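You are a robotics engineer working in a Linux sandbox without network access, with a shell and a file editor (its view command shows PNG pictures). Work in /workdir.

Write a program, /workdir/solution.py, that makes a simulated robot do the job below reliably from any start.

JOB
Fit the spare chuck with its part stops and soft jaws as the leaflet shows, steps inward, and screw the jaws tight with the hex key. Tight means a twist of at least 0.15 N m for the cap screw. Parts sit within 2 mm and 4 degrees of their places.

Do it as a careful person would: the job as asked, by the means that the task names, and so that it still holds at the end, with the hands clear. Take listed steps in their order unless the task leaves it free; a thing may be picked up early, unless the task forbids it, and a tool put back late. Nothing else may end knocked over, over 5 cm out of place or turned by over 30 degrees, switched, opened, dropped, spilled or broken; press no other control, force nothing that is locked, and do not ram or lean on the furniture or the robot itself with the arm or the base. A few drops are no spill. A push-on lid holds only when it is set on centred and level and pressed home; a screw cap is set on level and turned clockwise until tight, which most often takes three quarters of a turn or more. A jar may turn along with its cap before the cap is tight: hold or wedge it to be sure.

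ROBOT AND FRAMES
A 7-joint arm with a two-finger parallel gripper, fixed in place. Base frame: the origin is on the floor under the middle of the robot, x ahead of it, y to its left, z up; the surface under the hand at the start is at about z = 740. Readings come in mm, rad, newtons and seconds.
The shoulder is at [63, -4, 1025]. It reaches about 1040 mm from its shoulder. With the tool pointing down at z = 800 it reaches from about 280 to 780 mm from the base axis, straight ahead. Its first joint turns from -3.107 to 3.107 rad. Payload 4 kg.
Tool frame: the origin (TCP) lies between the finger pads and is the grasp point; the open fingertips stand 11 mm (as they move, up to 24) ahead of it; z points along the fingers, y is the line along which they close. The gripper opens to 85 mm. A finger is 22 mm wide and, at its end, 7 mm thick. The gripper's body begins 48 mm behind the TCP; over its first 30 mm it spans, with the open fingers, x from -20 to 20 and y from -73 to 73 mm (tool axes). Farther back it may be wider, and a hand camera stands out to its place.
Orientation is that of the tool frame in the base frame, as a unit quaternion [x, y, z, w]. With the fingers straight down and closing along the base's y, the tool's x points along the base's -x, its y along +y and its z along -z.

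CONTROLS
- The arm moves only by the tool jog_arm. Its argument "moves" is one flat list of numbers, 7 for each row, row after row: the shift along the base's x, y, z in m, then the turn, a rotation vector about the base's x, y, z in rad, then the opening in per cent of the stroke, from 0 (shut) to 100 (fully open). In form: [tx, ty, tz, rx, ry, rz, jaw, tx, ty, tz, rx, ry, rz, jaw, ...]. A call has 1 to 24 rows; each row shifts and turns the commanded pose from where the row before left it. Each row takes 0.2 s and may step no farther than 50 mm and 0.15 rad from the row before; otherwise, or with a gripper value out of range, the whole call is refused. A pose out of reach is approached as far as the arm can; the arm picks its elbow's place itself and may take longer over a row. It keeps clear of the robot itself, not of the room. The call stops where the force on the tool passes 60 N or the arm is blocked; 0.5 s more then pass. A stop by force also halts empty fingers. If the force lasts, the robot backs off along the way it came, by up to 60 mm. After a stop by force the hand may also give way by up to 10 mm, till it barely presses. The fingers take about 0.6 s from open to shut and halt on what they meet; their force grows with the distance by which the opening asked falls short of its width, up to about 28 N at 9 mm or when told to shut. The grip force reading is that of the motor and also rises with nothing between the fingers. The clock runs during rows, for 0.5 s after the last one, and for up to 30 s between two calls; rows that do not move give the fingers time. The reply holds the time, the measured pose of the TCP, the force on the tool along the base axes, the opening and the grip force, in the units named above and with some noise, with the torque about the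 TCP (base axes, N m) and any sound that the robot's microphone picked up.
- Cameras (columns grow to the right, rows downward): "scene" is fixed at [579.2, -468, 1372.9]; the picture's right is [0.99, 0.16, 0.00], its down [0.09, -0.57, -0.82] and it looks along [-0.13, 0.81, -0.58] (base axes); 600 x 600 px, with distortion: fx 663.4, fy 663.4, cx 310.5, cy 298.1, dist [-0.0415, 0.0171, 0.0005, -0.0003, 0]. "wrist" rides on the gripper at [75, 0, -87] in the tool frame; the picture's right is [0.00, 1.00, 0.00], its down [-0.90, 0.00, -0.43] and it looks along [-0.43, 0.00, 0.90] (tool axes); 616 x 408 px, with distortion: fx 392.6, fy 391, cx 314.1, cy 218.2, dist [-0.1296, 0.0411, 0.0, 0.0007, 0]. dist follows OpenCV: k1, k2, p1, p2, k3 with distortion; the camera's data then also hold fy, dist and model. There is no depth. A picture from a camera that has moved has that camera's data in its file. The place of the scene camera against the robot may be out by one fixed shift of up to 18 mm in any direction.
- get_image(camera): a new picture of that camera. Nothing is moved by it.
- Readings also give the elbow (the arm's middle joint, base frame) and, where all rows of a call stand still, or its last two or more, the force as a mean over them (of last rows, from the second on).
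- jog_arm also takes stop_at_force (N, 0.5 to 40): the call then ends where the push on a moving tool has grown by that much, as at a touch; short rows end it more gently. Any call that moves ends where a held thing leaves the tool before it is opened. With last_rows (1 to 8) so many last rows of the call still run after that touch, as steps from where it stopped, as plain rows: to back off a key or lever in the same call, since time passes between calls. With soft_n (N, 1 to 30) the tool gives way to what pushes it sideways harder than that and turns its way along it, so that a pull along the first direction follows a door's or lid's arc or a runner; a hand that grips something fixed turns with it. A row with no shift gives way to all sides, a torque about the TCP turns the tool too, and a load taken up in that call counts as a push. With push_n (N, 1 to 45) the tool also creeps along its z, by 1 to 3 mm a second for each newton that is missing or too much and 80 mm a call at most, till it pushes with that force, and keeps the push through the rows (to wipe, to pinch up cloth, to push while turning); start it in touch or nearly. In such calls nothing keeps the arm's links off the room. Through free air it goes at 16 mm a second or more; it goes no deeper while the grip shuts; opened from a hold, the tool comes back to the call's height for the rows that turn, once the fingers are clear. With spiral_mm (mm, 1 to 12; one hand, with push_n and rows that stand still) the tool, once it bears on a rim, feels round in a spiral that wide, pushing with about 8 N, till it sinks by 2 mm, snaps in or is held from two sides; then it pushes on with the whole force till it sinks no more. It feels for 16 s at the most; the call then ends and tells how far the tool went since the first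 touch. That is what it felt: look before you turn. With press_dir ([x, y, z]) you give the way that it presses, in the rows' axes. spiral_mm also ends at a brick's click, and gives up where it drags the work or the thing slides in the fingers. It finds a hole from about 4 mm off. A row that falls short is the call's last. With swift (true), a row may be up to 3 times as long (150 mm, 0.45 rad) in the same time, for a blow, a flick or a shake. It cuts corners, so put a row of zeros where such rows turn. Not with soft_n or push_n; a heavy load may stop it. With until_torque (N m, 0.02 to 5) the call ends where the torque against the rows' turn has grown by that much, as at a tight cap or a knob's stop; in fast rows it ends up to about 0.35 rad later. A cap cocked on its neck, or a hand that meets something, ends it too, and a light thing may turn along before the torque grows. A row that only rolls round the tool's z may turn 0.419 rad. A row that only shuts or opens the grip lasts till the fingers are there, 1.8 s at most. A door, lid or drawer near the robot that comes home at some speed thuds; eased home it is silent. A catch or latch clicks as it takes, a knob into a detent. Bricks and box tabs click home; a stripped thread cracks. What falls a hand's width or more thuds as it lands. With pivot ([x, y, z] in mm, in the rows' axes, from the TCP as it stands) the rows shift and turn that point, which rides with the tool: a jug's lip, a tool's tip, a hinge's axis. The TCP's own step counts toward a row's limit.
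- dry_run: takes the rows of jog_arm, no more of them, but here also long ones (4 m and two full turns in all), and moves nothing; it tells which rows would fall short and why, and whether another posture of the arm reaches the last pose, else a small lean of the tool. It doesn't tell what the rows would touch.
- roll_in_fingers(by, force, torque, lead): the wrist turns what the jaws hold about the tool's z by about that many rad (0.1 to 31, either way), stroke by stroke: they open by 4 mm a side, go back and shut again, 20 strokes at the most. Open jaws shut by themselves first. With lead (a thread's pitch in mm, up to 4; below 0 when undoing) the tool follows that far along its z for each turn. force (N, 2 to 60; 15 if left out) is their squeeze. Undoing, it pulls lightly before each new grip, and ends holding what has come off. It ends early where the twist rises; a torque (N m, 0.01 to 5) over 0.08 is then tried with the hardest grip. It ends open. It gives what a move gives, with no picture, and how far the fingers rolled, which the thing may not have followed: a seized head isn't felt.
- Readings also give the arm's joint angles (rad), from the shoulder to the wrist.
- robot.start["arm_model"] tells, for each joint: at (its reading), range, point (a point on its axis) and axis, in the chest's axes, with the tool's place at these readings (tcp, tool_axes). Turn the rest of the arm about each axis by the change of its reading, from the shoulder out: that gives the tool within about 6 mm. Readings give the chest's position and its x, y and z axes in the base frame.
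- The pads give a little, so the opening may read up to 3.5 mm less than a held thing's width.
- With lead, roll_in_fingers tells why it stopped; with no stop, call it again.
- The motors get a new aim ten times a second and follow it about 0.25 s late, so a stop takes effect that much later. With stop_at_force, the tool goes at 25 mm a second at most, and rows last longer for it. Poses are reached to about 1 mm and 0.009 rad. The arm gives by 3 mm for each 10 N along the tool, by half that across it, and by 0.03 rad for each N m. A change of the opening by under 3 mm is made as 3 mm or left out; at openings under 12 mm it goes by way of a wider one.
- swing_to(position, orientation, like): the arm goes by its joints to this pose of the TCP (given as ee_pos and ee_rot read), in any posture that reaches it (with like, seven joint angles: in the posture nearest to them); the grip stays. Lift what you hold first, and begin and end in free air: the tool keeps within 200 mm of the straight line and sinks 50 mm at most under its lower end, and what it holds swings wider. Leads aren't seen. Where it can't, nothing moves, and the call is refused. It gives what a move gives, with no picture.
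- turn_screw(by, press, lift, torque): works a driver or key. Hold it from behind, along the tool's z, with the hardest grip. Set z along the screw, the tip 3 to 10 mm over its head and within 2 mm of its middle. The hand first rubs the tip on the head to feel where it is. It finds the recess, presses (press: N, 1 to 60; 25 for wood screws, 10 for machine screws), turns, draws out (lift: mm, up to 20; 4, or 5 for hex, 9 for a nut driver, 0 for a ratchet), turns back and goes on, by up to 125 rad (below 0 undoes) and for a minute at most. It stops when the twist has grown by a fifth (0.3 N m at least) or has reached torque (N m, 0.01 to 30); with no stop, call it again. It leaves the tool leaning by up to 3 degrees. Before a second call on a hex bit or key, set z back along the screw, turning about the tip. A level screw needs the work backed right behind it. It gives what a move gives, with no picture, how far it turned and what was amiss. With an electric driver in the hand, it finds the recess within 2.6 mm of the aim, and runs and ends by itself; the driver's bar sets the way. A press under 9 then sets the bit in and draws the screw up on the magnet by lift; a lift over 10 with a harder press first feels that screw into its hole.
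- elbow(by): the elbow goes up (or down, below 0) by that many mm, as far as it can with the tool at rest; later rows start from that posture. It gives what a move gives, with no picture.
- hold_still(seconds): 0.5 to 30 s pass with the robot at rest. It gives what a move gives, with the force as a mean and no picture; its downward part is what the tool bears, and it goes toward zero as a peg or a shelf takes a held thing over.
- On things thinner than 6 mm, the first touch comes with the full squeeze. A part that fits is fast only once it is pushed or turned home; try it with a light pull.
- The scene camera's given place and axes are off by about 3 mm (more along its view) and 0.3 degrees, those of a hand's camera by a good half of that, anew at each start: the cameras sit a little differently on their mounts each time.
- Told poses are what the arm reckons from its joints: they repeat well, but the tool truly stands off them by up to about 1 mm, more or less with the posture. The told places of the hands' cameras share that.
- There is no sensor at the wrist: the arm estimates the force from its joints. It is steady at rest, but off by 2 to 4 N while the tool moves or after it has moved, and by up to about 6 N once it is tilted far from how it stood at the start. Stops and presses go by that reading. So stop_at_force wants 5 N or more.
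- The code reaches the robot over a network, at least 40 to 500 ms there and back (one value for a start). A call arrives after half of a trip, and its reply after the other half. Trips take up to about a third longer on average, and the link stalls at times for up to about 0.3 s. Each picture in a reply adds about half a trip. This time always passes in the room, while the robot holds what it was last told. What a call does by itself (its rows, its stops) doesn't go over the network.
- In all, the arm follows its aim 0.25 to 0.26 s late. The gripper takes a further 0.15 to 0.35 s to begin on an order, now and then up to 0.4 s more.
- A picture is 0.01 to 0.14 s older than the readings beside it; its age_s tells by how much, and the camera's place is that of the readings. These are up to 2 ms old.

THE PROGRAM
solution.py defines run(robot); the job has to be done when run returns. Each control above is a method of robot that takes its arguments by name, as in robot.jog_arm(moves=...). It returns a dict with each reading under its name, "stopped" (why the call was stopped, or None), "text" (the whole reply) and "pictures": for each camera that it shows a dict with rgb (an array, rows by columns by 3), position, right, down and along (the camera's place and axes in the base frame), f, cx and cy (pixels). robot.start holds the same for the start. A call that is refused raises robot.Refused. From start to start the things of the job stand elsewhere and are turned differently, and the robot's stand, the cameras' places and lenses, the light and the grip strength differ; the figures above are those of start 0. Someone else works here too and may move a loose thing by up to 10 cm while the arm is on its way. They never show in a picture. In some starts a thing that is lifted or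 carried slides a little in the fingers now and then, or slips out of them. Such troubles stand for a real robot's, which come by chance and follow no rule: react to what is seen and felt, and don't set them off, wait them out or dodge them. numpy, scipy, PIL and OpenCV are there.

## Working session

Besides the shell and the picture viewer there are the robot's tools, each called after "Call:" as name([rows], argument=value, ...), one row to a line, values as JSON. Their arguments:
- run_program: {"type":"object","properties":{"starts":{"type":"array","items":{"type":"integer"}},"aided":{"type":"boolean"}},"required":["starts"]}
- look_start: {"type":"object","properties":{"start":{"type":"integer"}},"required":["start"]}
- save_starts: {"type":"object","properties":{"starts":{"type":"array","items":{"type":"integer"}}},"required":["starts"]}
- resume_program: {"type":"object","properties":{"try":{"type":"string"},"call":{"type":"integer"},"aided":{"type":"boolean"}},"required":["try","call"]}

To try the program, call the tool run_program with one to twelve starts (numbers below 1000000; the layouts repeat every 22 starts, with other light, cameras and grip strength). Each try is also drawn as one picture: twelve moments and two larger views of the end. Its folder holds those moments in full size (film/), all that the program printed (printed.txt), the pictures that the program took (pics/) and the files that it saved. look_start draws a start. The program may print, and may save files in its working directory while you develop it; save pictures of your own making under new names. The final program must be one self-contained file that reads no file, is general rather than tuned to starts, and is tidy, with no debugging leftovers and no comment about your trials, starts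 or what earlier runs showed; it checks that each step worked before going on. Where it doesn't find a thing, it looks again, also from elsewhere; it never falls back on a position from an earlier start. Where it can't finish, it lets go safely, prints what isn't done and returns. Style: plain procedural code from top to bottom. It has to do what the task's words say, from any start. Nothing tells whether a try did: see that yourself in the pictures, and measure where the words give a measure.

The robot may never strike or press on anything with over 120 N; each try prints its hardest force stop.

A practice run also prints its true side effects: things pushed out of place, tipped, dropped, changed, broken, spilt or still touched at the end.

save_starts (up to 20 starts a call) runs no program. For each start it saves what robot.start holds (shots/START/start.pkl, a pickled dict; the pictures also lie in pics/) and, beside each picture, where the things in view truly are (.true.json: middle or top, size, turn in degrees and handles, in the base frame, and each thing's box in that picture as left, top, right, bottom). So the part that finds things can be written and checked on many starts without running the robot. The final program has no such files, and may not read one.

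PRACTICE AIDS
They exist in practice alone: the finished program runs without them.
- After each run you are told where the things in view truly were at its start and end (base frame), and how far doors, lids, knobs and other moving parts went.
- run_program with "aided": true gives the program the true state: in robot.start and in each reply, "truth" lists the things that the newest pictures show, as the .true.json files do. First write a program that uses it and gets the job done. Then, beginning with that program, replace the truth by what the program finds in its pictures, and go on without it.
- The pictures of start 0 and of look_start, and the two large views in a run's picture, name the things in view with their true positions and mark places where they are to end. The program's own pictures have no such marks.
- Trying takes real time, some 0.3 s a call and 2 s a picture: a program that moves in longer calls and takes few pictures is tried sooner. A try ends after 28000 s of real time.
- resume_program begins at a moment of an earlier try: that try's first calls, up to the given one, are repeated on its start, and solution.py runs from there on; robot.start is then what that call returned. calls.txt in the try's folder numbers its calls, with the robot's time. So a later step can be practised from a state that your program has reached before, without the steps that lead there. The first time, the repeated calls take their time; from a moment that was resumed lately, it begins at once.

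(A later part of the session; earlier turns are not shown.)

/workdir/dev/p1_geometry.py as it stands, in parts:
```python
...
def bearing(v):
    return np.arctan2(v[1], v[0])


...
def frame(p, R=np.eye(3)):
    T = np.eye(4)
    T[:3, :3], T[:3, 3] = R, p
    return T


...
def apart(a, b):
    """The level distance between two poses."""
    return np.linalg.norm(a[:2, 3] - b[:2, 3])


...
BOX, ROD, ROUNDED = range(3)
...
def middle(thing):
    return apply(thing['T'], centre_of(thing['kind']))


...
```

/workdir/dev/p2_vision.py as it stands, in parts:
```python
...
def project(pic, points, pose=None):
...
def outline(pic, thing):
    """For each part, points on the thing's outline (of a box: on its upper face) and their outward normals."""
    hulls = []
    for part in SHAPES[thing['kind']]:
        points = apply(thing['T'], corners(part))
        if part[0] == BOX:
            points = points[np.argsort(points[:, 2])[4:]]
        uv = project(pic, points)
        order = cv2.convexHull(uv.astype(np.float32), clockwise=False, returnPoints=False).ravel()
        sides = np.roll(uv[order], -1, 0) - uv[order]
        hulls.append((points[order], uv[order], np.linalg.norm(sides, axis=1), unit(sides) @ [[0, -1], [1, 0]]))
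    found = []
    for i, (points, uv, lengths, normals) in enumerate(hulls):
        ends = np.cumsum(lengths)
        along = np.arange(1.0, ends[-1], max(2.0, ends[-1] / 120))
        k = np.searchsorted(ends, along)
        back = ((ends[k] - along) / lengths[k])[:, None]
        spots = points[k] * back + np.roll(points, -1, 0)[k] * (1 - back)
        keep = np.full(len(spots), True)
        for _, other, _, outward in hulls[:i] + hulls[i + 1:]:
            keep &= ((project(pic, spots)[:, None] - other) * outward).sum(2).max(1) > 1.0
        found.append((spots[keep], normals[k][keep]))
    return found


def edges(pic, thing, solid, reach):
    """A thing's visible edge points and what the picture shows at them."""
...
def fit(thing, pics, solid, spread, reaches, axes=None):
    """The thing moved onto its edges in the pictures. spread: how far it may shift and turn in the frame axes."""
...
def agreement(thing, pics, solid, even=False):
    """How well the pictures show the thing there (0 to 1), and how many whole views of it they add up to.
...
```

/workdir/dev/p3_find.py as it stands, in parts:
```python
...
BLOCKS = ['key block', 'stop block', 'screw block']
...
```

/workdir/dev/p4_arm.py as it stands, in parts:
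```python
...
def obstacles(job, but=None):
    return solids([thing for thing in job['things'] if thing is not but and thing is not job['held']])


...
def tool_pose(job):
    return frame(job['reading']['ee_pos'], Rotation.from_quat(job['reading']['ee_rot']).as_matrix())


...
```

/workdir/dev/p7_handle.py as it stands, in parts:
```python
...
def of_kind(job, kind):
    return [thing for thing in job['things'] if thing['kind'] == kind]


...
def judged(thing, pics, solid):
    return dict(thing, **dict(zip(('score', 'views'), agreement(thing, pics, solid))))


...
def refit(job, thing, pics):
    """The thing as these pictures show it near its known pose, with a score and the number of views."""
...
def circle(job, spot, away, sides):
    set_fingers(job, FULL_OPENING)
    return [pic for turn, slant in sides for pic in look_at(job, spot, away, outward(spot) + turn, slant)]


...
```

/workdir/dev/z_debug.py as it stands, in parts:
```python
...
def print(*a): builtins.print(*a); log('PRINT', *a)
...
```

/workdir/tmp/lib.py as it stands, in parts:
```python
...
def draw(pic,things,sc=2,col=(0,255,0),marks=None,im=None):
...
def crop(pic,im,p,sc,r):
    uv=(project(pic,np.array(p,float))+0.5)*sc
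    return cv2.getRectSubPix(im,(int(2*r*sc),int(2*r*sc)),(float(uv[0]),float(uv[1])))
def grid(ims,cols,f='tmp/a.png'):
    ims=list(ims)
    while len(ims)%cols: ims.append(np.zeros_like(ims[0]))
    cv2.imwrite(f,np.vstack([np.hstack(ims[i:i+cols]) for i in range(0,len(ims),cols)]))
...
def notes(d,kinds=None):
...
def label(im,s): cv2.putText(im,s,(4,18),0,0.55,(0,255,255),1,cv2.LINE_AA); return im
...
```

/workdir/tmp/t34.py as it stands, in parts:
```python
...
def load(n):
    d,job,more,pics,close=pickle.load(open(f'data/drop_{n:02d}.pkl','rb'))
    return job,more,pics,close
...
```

```bash
cd /workdir && grep -E "key block" runs/027_start0/log.txt | cut -c1-170 | head -40; cat > tmp/t56.py <<'EOF'
exec(open('/workdir/tmp/lib.py').read())
for d in sorted(glob.glob('runs/027_start*')):
    print(d); last={}
    for f in sorted(glob.glob(d+'/job_*.pkl'),key=lambda f:int(f.split('_')[-1][:-4])):
        job=pickle.load(open(f,'rb'))
        for t in job['things']:
            if t['kind'] in BLOCKS:
                p=np.r_[t['T'][:3,3],np.degrees(bearing(t['T'][:3,0]))]
                if t['kind'] not in last or np.abs(last[t['kind']]-p).max()>1: print('  ',f.split('/')[-1],t['kind'],p); last[t['kind']]=p
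EOF
OMP_NUM_THREADS=1 python tmp/t56.py
```

```text
key block mid [781.39 269.11 763.19] yaw 56.8 tilt 0.0 score 0.74 TRUE [782.0, 270.0, 763.0] yaw -33.0 tilt 0 z [740.0, 786.0] False
  anchor key block [-0.85 -1.34 -0.03] 0.47 1.16
  anchor key block [0. 0. 0.] 0.0 0.0
  anchor key block [0. 0. 0.] 0.0 0.0
  anchor key block [ 0.01 -0.   -0.02] 0.46 1.17
  anchor key block [-0.17 -0.34 -0.16] 0.62 1.68
MOVE key   r659 cost 1.4 w16 hc0 | take c1.0 lean 31 open 30 span 646 | put c0.4 lean 30 open 30 span 683 -> key block
  anchor key block [-0.24 -0.25 -0.12] 0.36 0.97
  anchor key block [ 0.65  0.53 -0.11] 0.38 0.97
PUT DOWN key   r762 cost 0.3 w16.1 hc0 | take c0.3 lean 27 open 30.1 span 665 | put c0.3 lean 27 open 30.1 span 665 -> key block
  anchor key block [ 0.49  0.18 -0.21] 0.43 0.97
  anchor key block [ 0.28 -0.1  -0.19] 0.44 0.96
MOVE key   r551 cost 4.5 w70 hc1.5 | take c0.4 lean 30 open 84 span 414 | put c1.5 lean 60 open 84 span 630 -> key block
  anchor key block [ 0.61  0.86 -0.11] 1.0 0.37
  anchor key block [ 1.09  0.95 -0.12] 1.0 0.65
MOVE key   r770 cost 1.1 w16 hc0 | take c0.4 lean 30 open 30 span 659 | put c0.7 lean 30 open 30 span 691 -> key block
  anchor key block [ 0.72  0.59 -0.17] 1.0 0.66
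  anchor key block [ 0.95  0.67 -0.18] 0.99 0.47
  anchor key block [ 0.81  1.01 -0.05] 1.0 0.36
  anchor key block [ 0.61  1.01 -0.15] 0.99 0.63
runs/027_start0
   job_53.pkl screw block [685.7   48.97 740.19 135.01]
   job_53.pkl stop block [332.01 402.9  740.19 135.01]
   job_53.pkl key block [781.39 269.11 740.19  56.75]
   job_130.pkl key block [778.85 265.35 740.19  56.87]
   job_286.pkl key block [778.   264.11 740.19  56.9 ]
   job_361.pkl key block [776.07 260.79 740.19  56.93]
   job_454.pkl key block [776.78 262.2  740.19  56.89]
   job_878.pkl key block [776.18 261.16 740.19  56.78]
   job_1452.pkl screw block [684.25  48.35 740.19 133.86]
   job_1452.pkl key block [781.13 268.6  740.19  56.68]
runs/027_start1
   job_54.pkl stop block [473.57 191.12 739.78 135.06]
   job_54.pkl screw block [ 827.35 -162.01  739.78  134.8 ]
   job_54.pkl key block [988.89 -22.51 739.78  65.51]
runs/027_start13
   job_53.pkl stop block [569.92 399.51 740.    90.1 ]
   job_53.pkl screw block [ 569.83 -100.68  740.     90.11]
   job_53.pkl key block [ 745.53 -106.81  740.     25.38]
runs/027_start39
   job_51.pkl screw block [544.96 190.18 739.99 135.02]
   job_51.pkl stop block [191.71 544.18 739.99 134.88]
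   job_51.pkl key block [664.11 335.48 739.99  72.34]
   job_299.pkl stop block [192.85 543.71 739.99 134.91]
   job_454.pkl key block [663.72 334.23 739.99  72.25]
runs/027_start4
   job_54.pkl screw block [615.2   48.56 740.27 134.9 ]
   job_54.pkl stop block [262.02 402.23 740.27 134.94]
   job_54.pkl key block [720.75 177.78 740.27  13.52]
runs/027_start7
   job_53.pkl stop block [519.85 400.61 740.49  90.13]
   job_53.pkl screw block [ 520.49 -100.11  740.49   90.15]
   job_53.pkl key block [736.41   2.9  740.49  31.98]
runs/027_start8
   job_51.pkl screw block [544.14 120.87 739.08 135.07]
   job_51.pkl stop block [190.26 473.8  739.08 135.12]
   job_51.pkl key block [649.13 273.37 739.08  42.13]
runs/027_start9
   job_56.pkl screw block [ 369.81 -100.72  739.97   90.  ]
   job_56.pkl stop block [370.06 399.19 739.97  90.05]
   job_56.pkl key block [604.96 -36.48 739.97  -0.01]
   job_686.pkl stop block [370.36 398.15 739.97  89.95]
```

```bash
cd /workdir && cat > tmp/t57.py <<'EOF'
exec(open('/workdir/tmp/lib.py').read())
ims=[]; n=0
for what,pics,job,more in notes('runs/027_start0',['restock','grip']):
    b=of_kind(job,'key block')[0]; tb=dict(b,T=frame([782,269.7,740.19],b['T'][:3,:3]))
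    if what=='grip':
        if job['held']['kind']!='key' or apart(job['held']['T'],b['T'])>10 or n>1: continue
        n+=1
    seen=refit(job,b,pics)
    if seen['views']<0.9: continue
    print(what,b['T'][:3,3],seen['T'][:3,3],round(seen['score'],2),round(seen['views'],2),'true pose score',agreement(tb,pics,obstacles(job,b)))
    if len(ims)>=9 and what!='grip': continue
    for p in pics:
        m=edges(p,seen,obstacles(job,b),4)
        if m['share']<0.1: continue
        im=draw(p,[],2.5)
        for uv,q in zip(project(p,m['points']),m['uv']):
            cv2.circle(im,tuple(np.round(((uv+0.5)*2.5-0.5)*16).astype(int)),14,(0,255,0),-1,cv2.LINE_AA,4)
        ims.append(label(crop(p,im,middle(b),2.5,100),what))
grid(ims[:12],4)
EOF
OMP_NUM_THREADS=1 python tmp/t57.py
```

```text
restock [781.39 269.11 740.19] [778.85 265.35 740.19] 0.5 1.16 true pose score (0.38295316545116664, 1.1166666666666667)
restock [778.85 265.35 740.19] [778.   264.11 740.19] 0.47 1.17 true pose score (0.38012188983923606, 1.1166666666666667)
restock [778.   264.11 740.19] [776.07 260.79 740.19] 0.62 1.67 true pose score (0.6229987773459639, 1.6416666666666668)
restock [776.07 260.79 740.19] [776.78 262.2  740.19] 0.46 1.17 true pose score (0.3941735839471221, 1.1)
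restock [776.78 262.2  740.19] [776.18 261.16 740.19] 0.58 1.08 true pose score (0.5006693961505575, 0.9666666666666667)
grip [776.18 261.16 740.19] [775.59 260.5  740.19] 0.34 1.0 true pose score (0.677160354265925, 1.0)
grip [776.18 261.16 740.19] [777.03 262.57 740.19] 0.4 1.0 true pose score (0.6487934252988408, 1.0)
restock [776.18 261.16 740.19] [781.87 269.23 740.19] 0.84 3.0 true pose score (0.8335772367360295, 3.0)
restock [781.87 269.23 740.19] [781.67 269.21 740.19] 0.9 3.0 true pose score (0.8569757678079829, 3.0)
restock [781.67 269.21 740.19] [781.62 268.87 740.19] 0.67 2.39 true pose score (0.6165259375242877, 2.3916666666666666)
restock [781.62 268.87 740.19] [781.13 268.6  740.19] 0.64 1.73 true pose score (0.5867104125186438, 1.7083333333333335)
```

View /workdir/tmp/a.png

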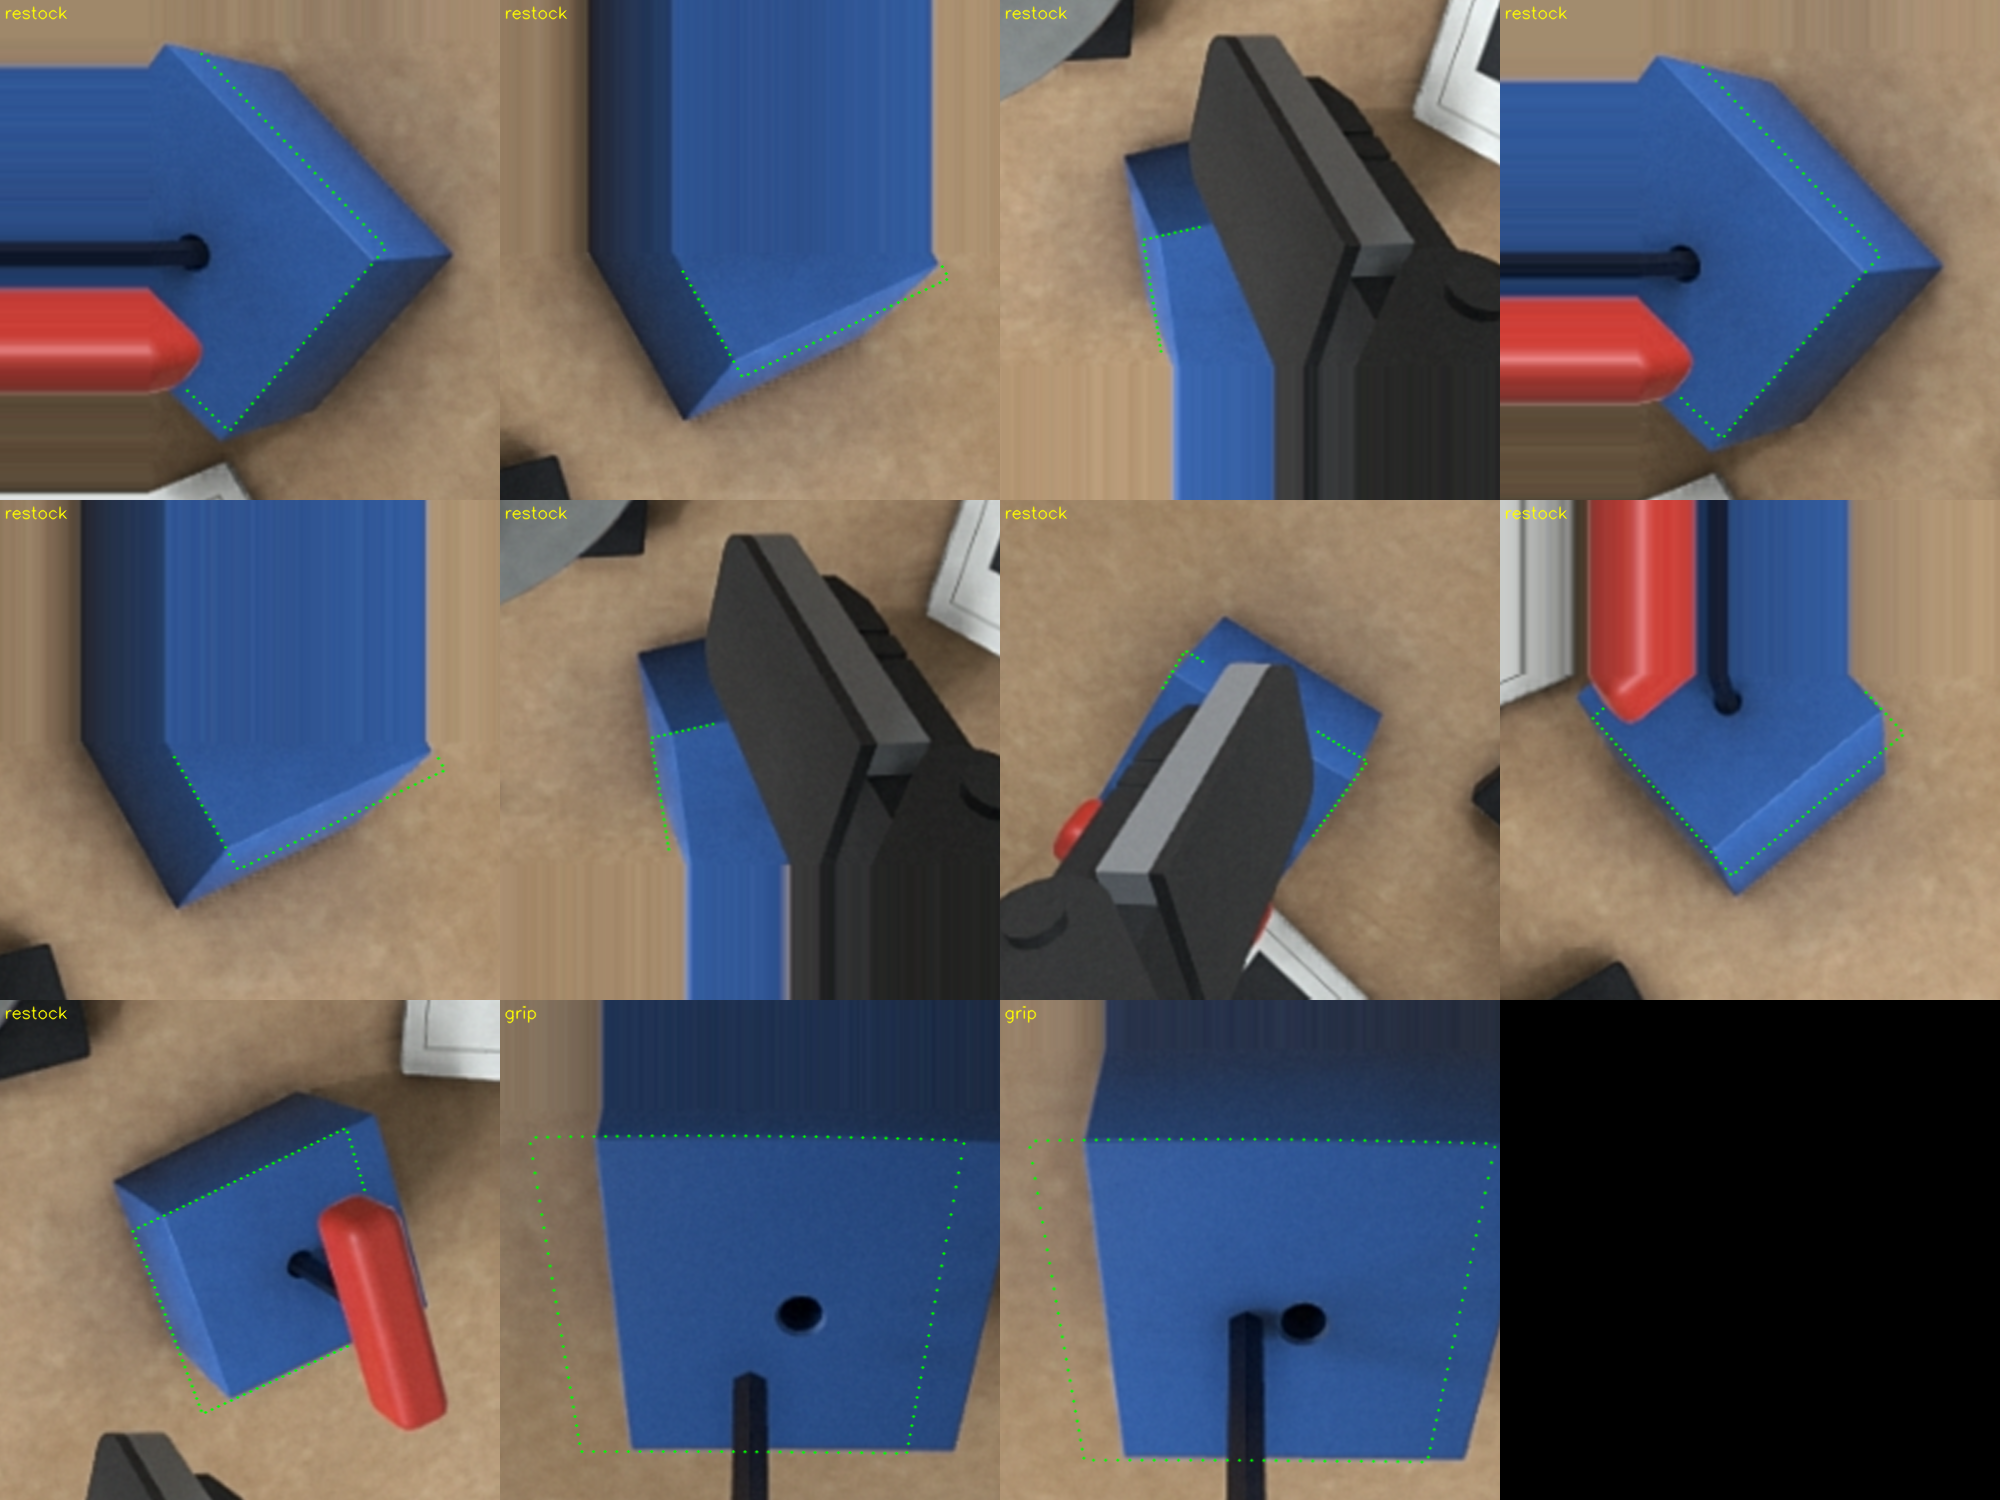

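```bash
cd /workdir && cat > tmp/t58.py <<'EOF'
exec(open('/workdir/tmp/lib.py').read())
import collections
if not os.path.exists('data/blocks.pkl'):
    f=open('data/blocks.pkl','wb')
    for d in sorted(glob.glob('runs/027_start*')):
        job0=pickle.load(open(sorted(glob.glob(d+'/job_*.pkl'),key=lambda f:int(f.split('_')[-1][:-4]))[0],'rb')); n=collections.Counter()
        for what,pics,job,more in notes(d,['restock','grip','take']):
            for b in [t for t in job0['things'] if t['kind'] in BLOCKS]:
                tr=[u for p in pics for u in p['truth'] if u['name']==b['kind']]
                if not tr: continue
                T=frame(np.r_[tr[0]['centre'][:2],job['top']],b['T'][:3,:3]); b=dict(b,T=T)
                j=dict(job,things=[t for t in job['things'] if t['kind']!=b['kind']])
                if what!='restock' and np.linalg.norm(tool_pose(job)[:2,3]-T[:2,3])>110: continue
                if agreement(b,pics,obstacles(j))[1]>0.4 and n[what,b['kind']]<(4 if what=='restock' else 2):
                    n[what,b['kind']]+=1
                    pickle.dump((d,what,[{k:v for k,v in p.items() if k in('pose','focus','centre','dist','open','tan','blue','handle','grey','rgb')} for p in pics],j,b),f)
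    f.close()
src=open('dev/p2_vision.py').read()
def cases():
    f=open('data/blocks.pkl','rb')
    while True:
        try: yield pickle.load(f)
        except EOFError: return
for name in ('top','hull'):
    if name=='hull': exec(src.replace("if part[0] == BOX:\n            points = points[np.argsort","if thing['kind'] == 'jaw':\n            points = points[np.argsort"))
    E=collections.defaultdict(list)
    for d,what,pics,job,b in cases():
        solid=obstacles(job)
        s=judged(fit(b,pics,solid,*(([3,3,0,0,0,0.1],(8,5,3)) if what=='restock' else ([2,2,0.3,0,0,0.02],(6,4,3)))),pics,solid)
        E[what!='restock',b['kind']].append((apart(s['T'],b['T']),s['score'],s['views']))
    for k,v in sorted(E.items()):
        v=np.array(v); print(name,k,len(v),'err mean/max',v[:,0].mean().round(2),np.sort(v[:,0])[-3:],'score',v[:,1].mean().round(2),np.sort(v[:,1])[:3])
EOF
OMP_NUM_THREADS=1 python tmp/t58.py
```

```text
top (False, 'key block') 19 err mean/max 1.7 [5.29 5.74 6.16] score 0.79 [0.44 0.45 0.49]
top (False, 'screw block') 17 err mean/max 0.92 [1.31 1.34 1.42] score 1.0 [0.99 0.99 0.99]
top (False, 'stop block') 29 err mean/max 0.76 [1.37 1.52 1.58] score 0.98 [0.92 0.93 0.93]
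top (True, 'key block') 25 err mean/max 0.82 [1.22 1.23 1.35] score 0.87 [0.54 0.55 0.62]
top (True, 'screw block') 20 err mean/max 0.92 [1.4  1.44 1.89] score 0.9 [0.49 0.67 0.68]
top (True, 'stop block') 9 err mean/max 0.68 [0.96 0.99 1.14] score 0.92 [0.57 0.9  0.91]
hull (False, 'key block') 19 err mean/max 1.22 [1.81 2.33 2.34] score 0.69 [0.42 0.44 0.47]
hull (False, 'screw block') 17 err mean/max 2.02 [2.83 2.97 3.1 ] score 0.5 [0.   0.06 0.07]
hull (False, 'stop block') 29 err mean/max 1.31 [5.79 5.81 5.9 ] score 0.78 [0.44 0.45 0.48]
hull (True, 'key block') 25 err mean/max 0.8 [1.05 1.11 1.5 ] score 0.63 [0.24 0.28 0.4 ]
hull (True, 'screw block') 20 err mean/max 0.96 [1.41 1.77 2.56] score 0.65 [0.   0.24 0.26]
hull (True, 'stop block') 9 err mean/max 0.68 [1.01 1.1  1.11] score 0.58 [0.   0.39 0.45]
```

```bash
cd /workdir; ls; ls dev; wc -l dev/*; cat mk.sh; cat dev/p0_head.py dev/p1_geometry.py
```

```text
__pycache__
data
dev
lg.sh
mk.sh
pics
runs
shots
solution.py
start0
tmp
base.py
kin0.py
p0_head.py
p1_geometry.py
p2_vision.py
p3_find.py
p3_tumble.py
p4_arm.py
p5_survey.py
p6_plan.py
p7_handle.py
p8_screw.py
p9_job.py
vis.py
z_debug.py
    56 dev/base.py
    27 dev/kin0.py
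    12 dev/p0_head.py
   194 dev/p1_geometry.py
   322 dev/p2_vision.py
   160 dev/p3_find.py
   138 dev/p3_tumble.py
   213 dev/p4_arm.py
    72 dev/p5_survey.py
   197 dev/p6_plan.py
   363 dev/p7_handle.py
    92 dev/p8_screw.py
   115 dev/p9_job.py
    31 dev/vis.py
    52 dev/z_debug.py
  2044 total
#!/bin/sh
cat dev/p*_*.py dev/z_debug.py $1 > solution.py; python -m py_compile solution.py
"""Fit the spare chuck: part stops, soft jaws (steps inward), cap screws, then tighten with the hex key.

Lengths are in mm and angles in rad. A pose is a 4 x 4 matrix in the base frame. A thing is a dict
with its kind and its pose T. The dict `job` carries the robot and all that is known of the table.
"""
from functools import lru_cache

import cv2
import numpy as np
from scipy.optimize import linear_sum_assignment
from scipy.spatial.transform import Rotation


# ---------------------------------------------------------------- geometry

UP = np.array([0.0, 0.0, 1.0])
FLAT = np.array([1.0, 1.0, 0.0])


def unit(v):
    return v / np.maximum(np.linalg.norm(v, axis=-1, keepdims=True), 1e-9)


def wrap(a):
    return (a + np.pi) % (2 * np.pi) - np.pi


def ramp(x, low, high):
    return np.clip((x - low) / (high - low), 0, 1)


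def heading(a):
    return np.array([np.cos(a), np.sin(a), 0.0])


def bearing(v):
    return np.arctan2(v[1], v[0])


def rot_y(a):
    c, s = np.cos(a), np.sin(a)
    return np.array([[c, 0, s], [0, 1.0, 0], [-s, 0, c]])


def rot_z(a):
    c, s = np.cos(a), np.sin(a)
    return np.array([[c, -s, 0], [s, c, 0], [0, 0, 1.0]])


def rot(vector):
    return cv2.Rodrigues(np.array(vector, float))[0]


def rot_vector(R):
    return Rotation.from_matrix(R).as_rotvec()


def turn_between(a, b):
    return rot_vector(b[:3, :3] @ a[:3, :3].T)


def frame(p, R=np.eye(3)):
    T = np.eye(4)
    T[:3, :3], T[:3, 3] = R, p
    return T


def inverse(T):
    return frame(-T[:3, :3].T @ T[:3, 3], T[:3, :3].T)


def apply(T, points):
    return np.asarray(points, float) @ T[:3, :3].T + T[:3, 3]


def shifted(T, by):
    return frame(T[:3, 3] + by, T[:3, :3])


def backed(T, by):
    return shifted(T, -by * T[:3, 2])


def apart(a, b):
    """The level distance between two poses."""
    return np.linalg.norm(a[:2, 3] - b[:2, 3])


def apart_in_space(a, b):
    return np.linalg.norm(a[:3, 3] - b[:3, 3])


def hand_axes(yaw, lean=0.0):
    """The tool pointing down with its x along yaw, its tip then swung toward that way by lean."""
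    return rot_z(yaw) @ np.diag([1.0, -1.0, -1.0]) @ rot_y(lean)


def adjust(misses, spread, noise, start=0.0):
    """Robust least squares for small corrections that are expected within spread of zero."""
    spread = np.array(spread, float)
    x = start / spread
    slope = (np.array([misses(x * spread + step) for step in 0.01 * np.diag(spread)]) - misses(x * spread)).T * 100
    for _ in range(4):
        miss = misses(x * spread)
        weight = 0.15 / (noise ** 2 + miss ** 2)
        x -= np.linalg.solve(slope.T @ (weight[:, None] * slope) + np.eye(len(x)), slope.T @ (weight * miss) + x)
    return x * spread


# ---------------------------------------------------------------- shapes

# A shape's parts are (form, middle x y z, half size x y z). Stops, screws and the key have their
# origin at the tip, a jaw has its step toward -x, the chuck has its origin on its face.
BOX, ROD, ROUNDED = range(3)
SHAPES = {
    'stop': [(ROD, 0, 0, 6.5, 4.9, 4.9, 6.5), (ROD, 0, 0, 27, 7.9, 7.9, 14)],
    'screw': [(ROD, 0, 0, 17.5, 3.7, 3.7, 17.5), (ROD, 0, 0, 39, 6.5, 6.5, 4)],
    'jaw': [(BOX, -21.5, 0, 10, 6.5, 13, 10), (BOX, 6.5, 0, 15, 21.5, 13, 15)],
    'key': [(ROD, 0, 0, 38, 3.45, 3.0, 38), (ROUNDED, 0, 0, 85.5, 34.4, 7.7, 9.5)],
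    'key block': [(BOX, 0, 0, 23, 36, 36, 23)],
    'stop block': [(BOX, 0, 0, 11, 66, 20, 11)],
    'screw block': [(BOX, 0, 0, 13, 66, 20, 13)],
    'chuck': [(ROD, 0, 0, -24.5, 80, 80, 24.5), (BOX, 0, 0, -55, 85, 85, 6), (BOX, 0, 0, -54, 12, 108, 7)],
    'master jaw': [(BOX, 52.5, 0, 2.5, 26.5, 15, 2.5), (BOX, 35.5, 0, 7, 8.2, 3.7, 1.5), (BOX, 70, 0, 7, 3.7, 14, 1.5)],
    'leaflet': [(BOX, 50, 0, 152, 50, 212, 152)],
    'wall': [(BOX, 100, 0, 500, 100, 1500, 500)],
}
# How the corners of each form are cut back: not at all, by a chamfer, by a round.
INSETS = {BOX: np.zeros((1, 3)), ROD: np.array([[1, 1, 0], [0, 0, 1]]),
          ROUNDED: 4 - 4 * unit(np.array(list(np.ndindex(3, 3, 3)))[1:])}
CHUCK_HEIGHT, RECESS = 61.0, (ROD, 0, 0, -18, 18.5, 18.5, 2)
THIRDS = [frame([0, 0, 0], rot_z(k * 2 * np.pi / 3)) for k in range(3)]


@lru_cache(maxsize=None)
def corners(part):
    """Points whose convex hull is that part."""
    turns = np.arange(24) * np.pi / 12
    ring = np.c_[np.cos(turns), np.sin(turns)] if part[0] == ROD else np.array([[1, 1], [-1, 1], [-1, -1], [1, -1]])
    ends = np.vstack([np.c_[ring, np.full(len(ring), z)] for z in (-1, 1)])
    return (ends[:, None] * (part[4:] - INSETS[part[0]])).reshape(-1, 3) + part[1:4]


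def all_corners(kind):
    return np.vstack([corners(part) for part in SHAPES[kind]])


@lru_cache(maxsize=None)
def centre_of(kind):
    return (all_corners(kind).min(0) + all_corners(kind).max(0)) / 2


def middle(thing):
    return apply(thing['T'], centre_of(thing['kind']))


def solids(things):
    """The boxes and cylinders of these things, stacked for distance()."""
    poses = np.array([t['T'] @ frame(part[1:4]) for t in things for part in SHAPES[t['kind']]]).reshape(-1, 4, 4)
    parts = np.array([part for t in things for part in SHAPES[t['kind']]], float).reshape(-1, 7)
    return poses, parts[:, 0] == ROD, parts[:, 4:]


def distance(solid, points):
    """Each point's distance from the nearest solid, negative inside, 40 at the most."""
    poses, is_round, half = solid
    points = np.ascontiguousarray(points.T)
    extent = (np.abs(poses[:, :3, :3]) @ half[:, :, None])[..., 0]
    near = (np.maximum(points.min(1) - poses[:, :3, 3], poses[:, :3, 3] - points.max(1)) - extent).max(1) < 40
    nearest = np.full(points.shape[1], 40.0)
    for T, rod, (a, b, c) in zip(poses[near], is_round[near], half[near]):
        x, y, z = np.abs(T[:3, :3].T @ (points - T[:3, 3:]))
        x, y, z = (np.sqrt(x * x + y * y) - a, -np.inf, z - c) if rod else (x - a, y - b, z - c)
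        outside = np.sqrt(np.maximum(x, 0) ** 2 + np.maximum(y, 0) ** 2 + np.maximum(z, 0) ** 2)
        nearest = np.minimum(nearest, outside + np.minimum(np.maximum(np.maximum(x, y), z), 0))
    return nearest


@lru_cache(maxsize=None)
def skin(part, spacing):
    """Points all over the surface of a box or cylinder."""
    half = np.array(part[4:], float)
    grid = np.meshgrid(*[np.linspace(-1, 1, int(2 * h / spacing) + 2) for h in half])
    points = np.stack(grid, -1).reshape(-1, 3)
    points = points[np.abs(points).max(1) > 0.999]
    if part[0] == ROD:
        points[:, :2] = unit(points[:, :2]) * np.abs(points[:, :2]).max(1, keepdims=True)
    return points * half + part[1:4]


def finger_tip(opening):
    """How far the fingertips stand ahead of the TCP."""
    return np.sqrt(57.15 ** 2 - (opening / 2 - 5.8) ** 2) - 32.85


def finger_parts(opening):
    """The fingers and their links as boxes in the tool frame."""
    tip = finger_tip(opening)
    # half width, from and to outward of the pad's face, from and to behind the tip
    boxes = [(11, 0, 7.6, 0, 38), (9, 7.5, 14.5, 9, 39), (12, 14, 22, 31, 44), (14, 14, 33, 42, 70 + tip), (19.5, 1, 14, 38, 70 + tip)]
    return [(BOX, 0, side * (opening + y0 + y1) / 2, tip - (z0 + z1) / 2, x, (y1 - y0) / 2, (z1 - z0) / 2)
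            for side in (1, -1) for x, y0, y1, z0, z1 in boxes]


HAND_BODY = [(BOX, 0, 0, -68, 22, 48, 22), (ROD, 0, 0, -115, 44, 44, 35), (ROD, 0, 0, -255, 52, 52, 105),
             (BOX, -43, 0, -97, 14, 19, 26), (BOX, 79, 0, -94, 22, 17, 19), (BOX, 50, 0, -145, 35, 51, 38)]
```

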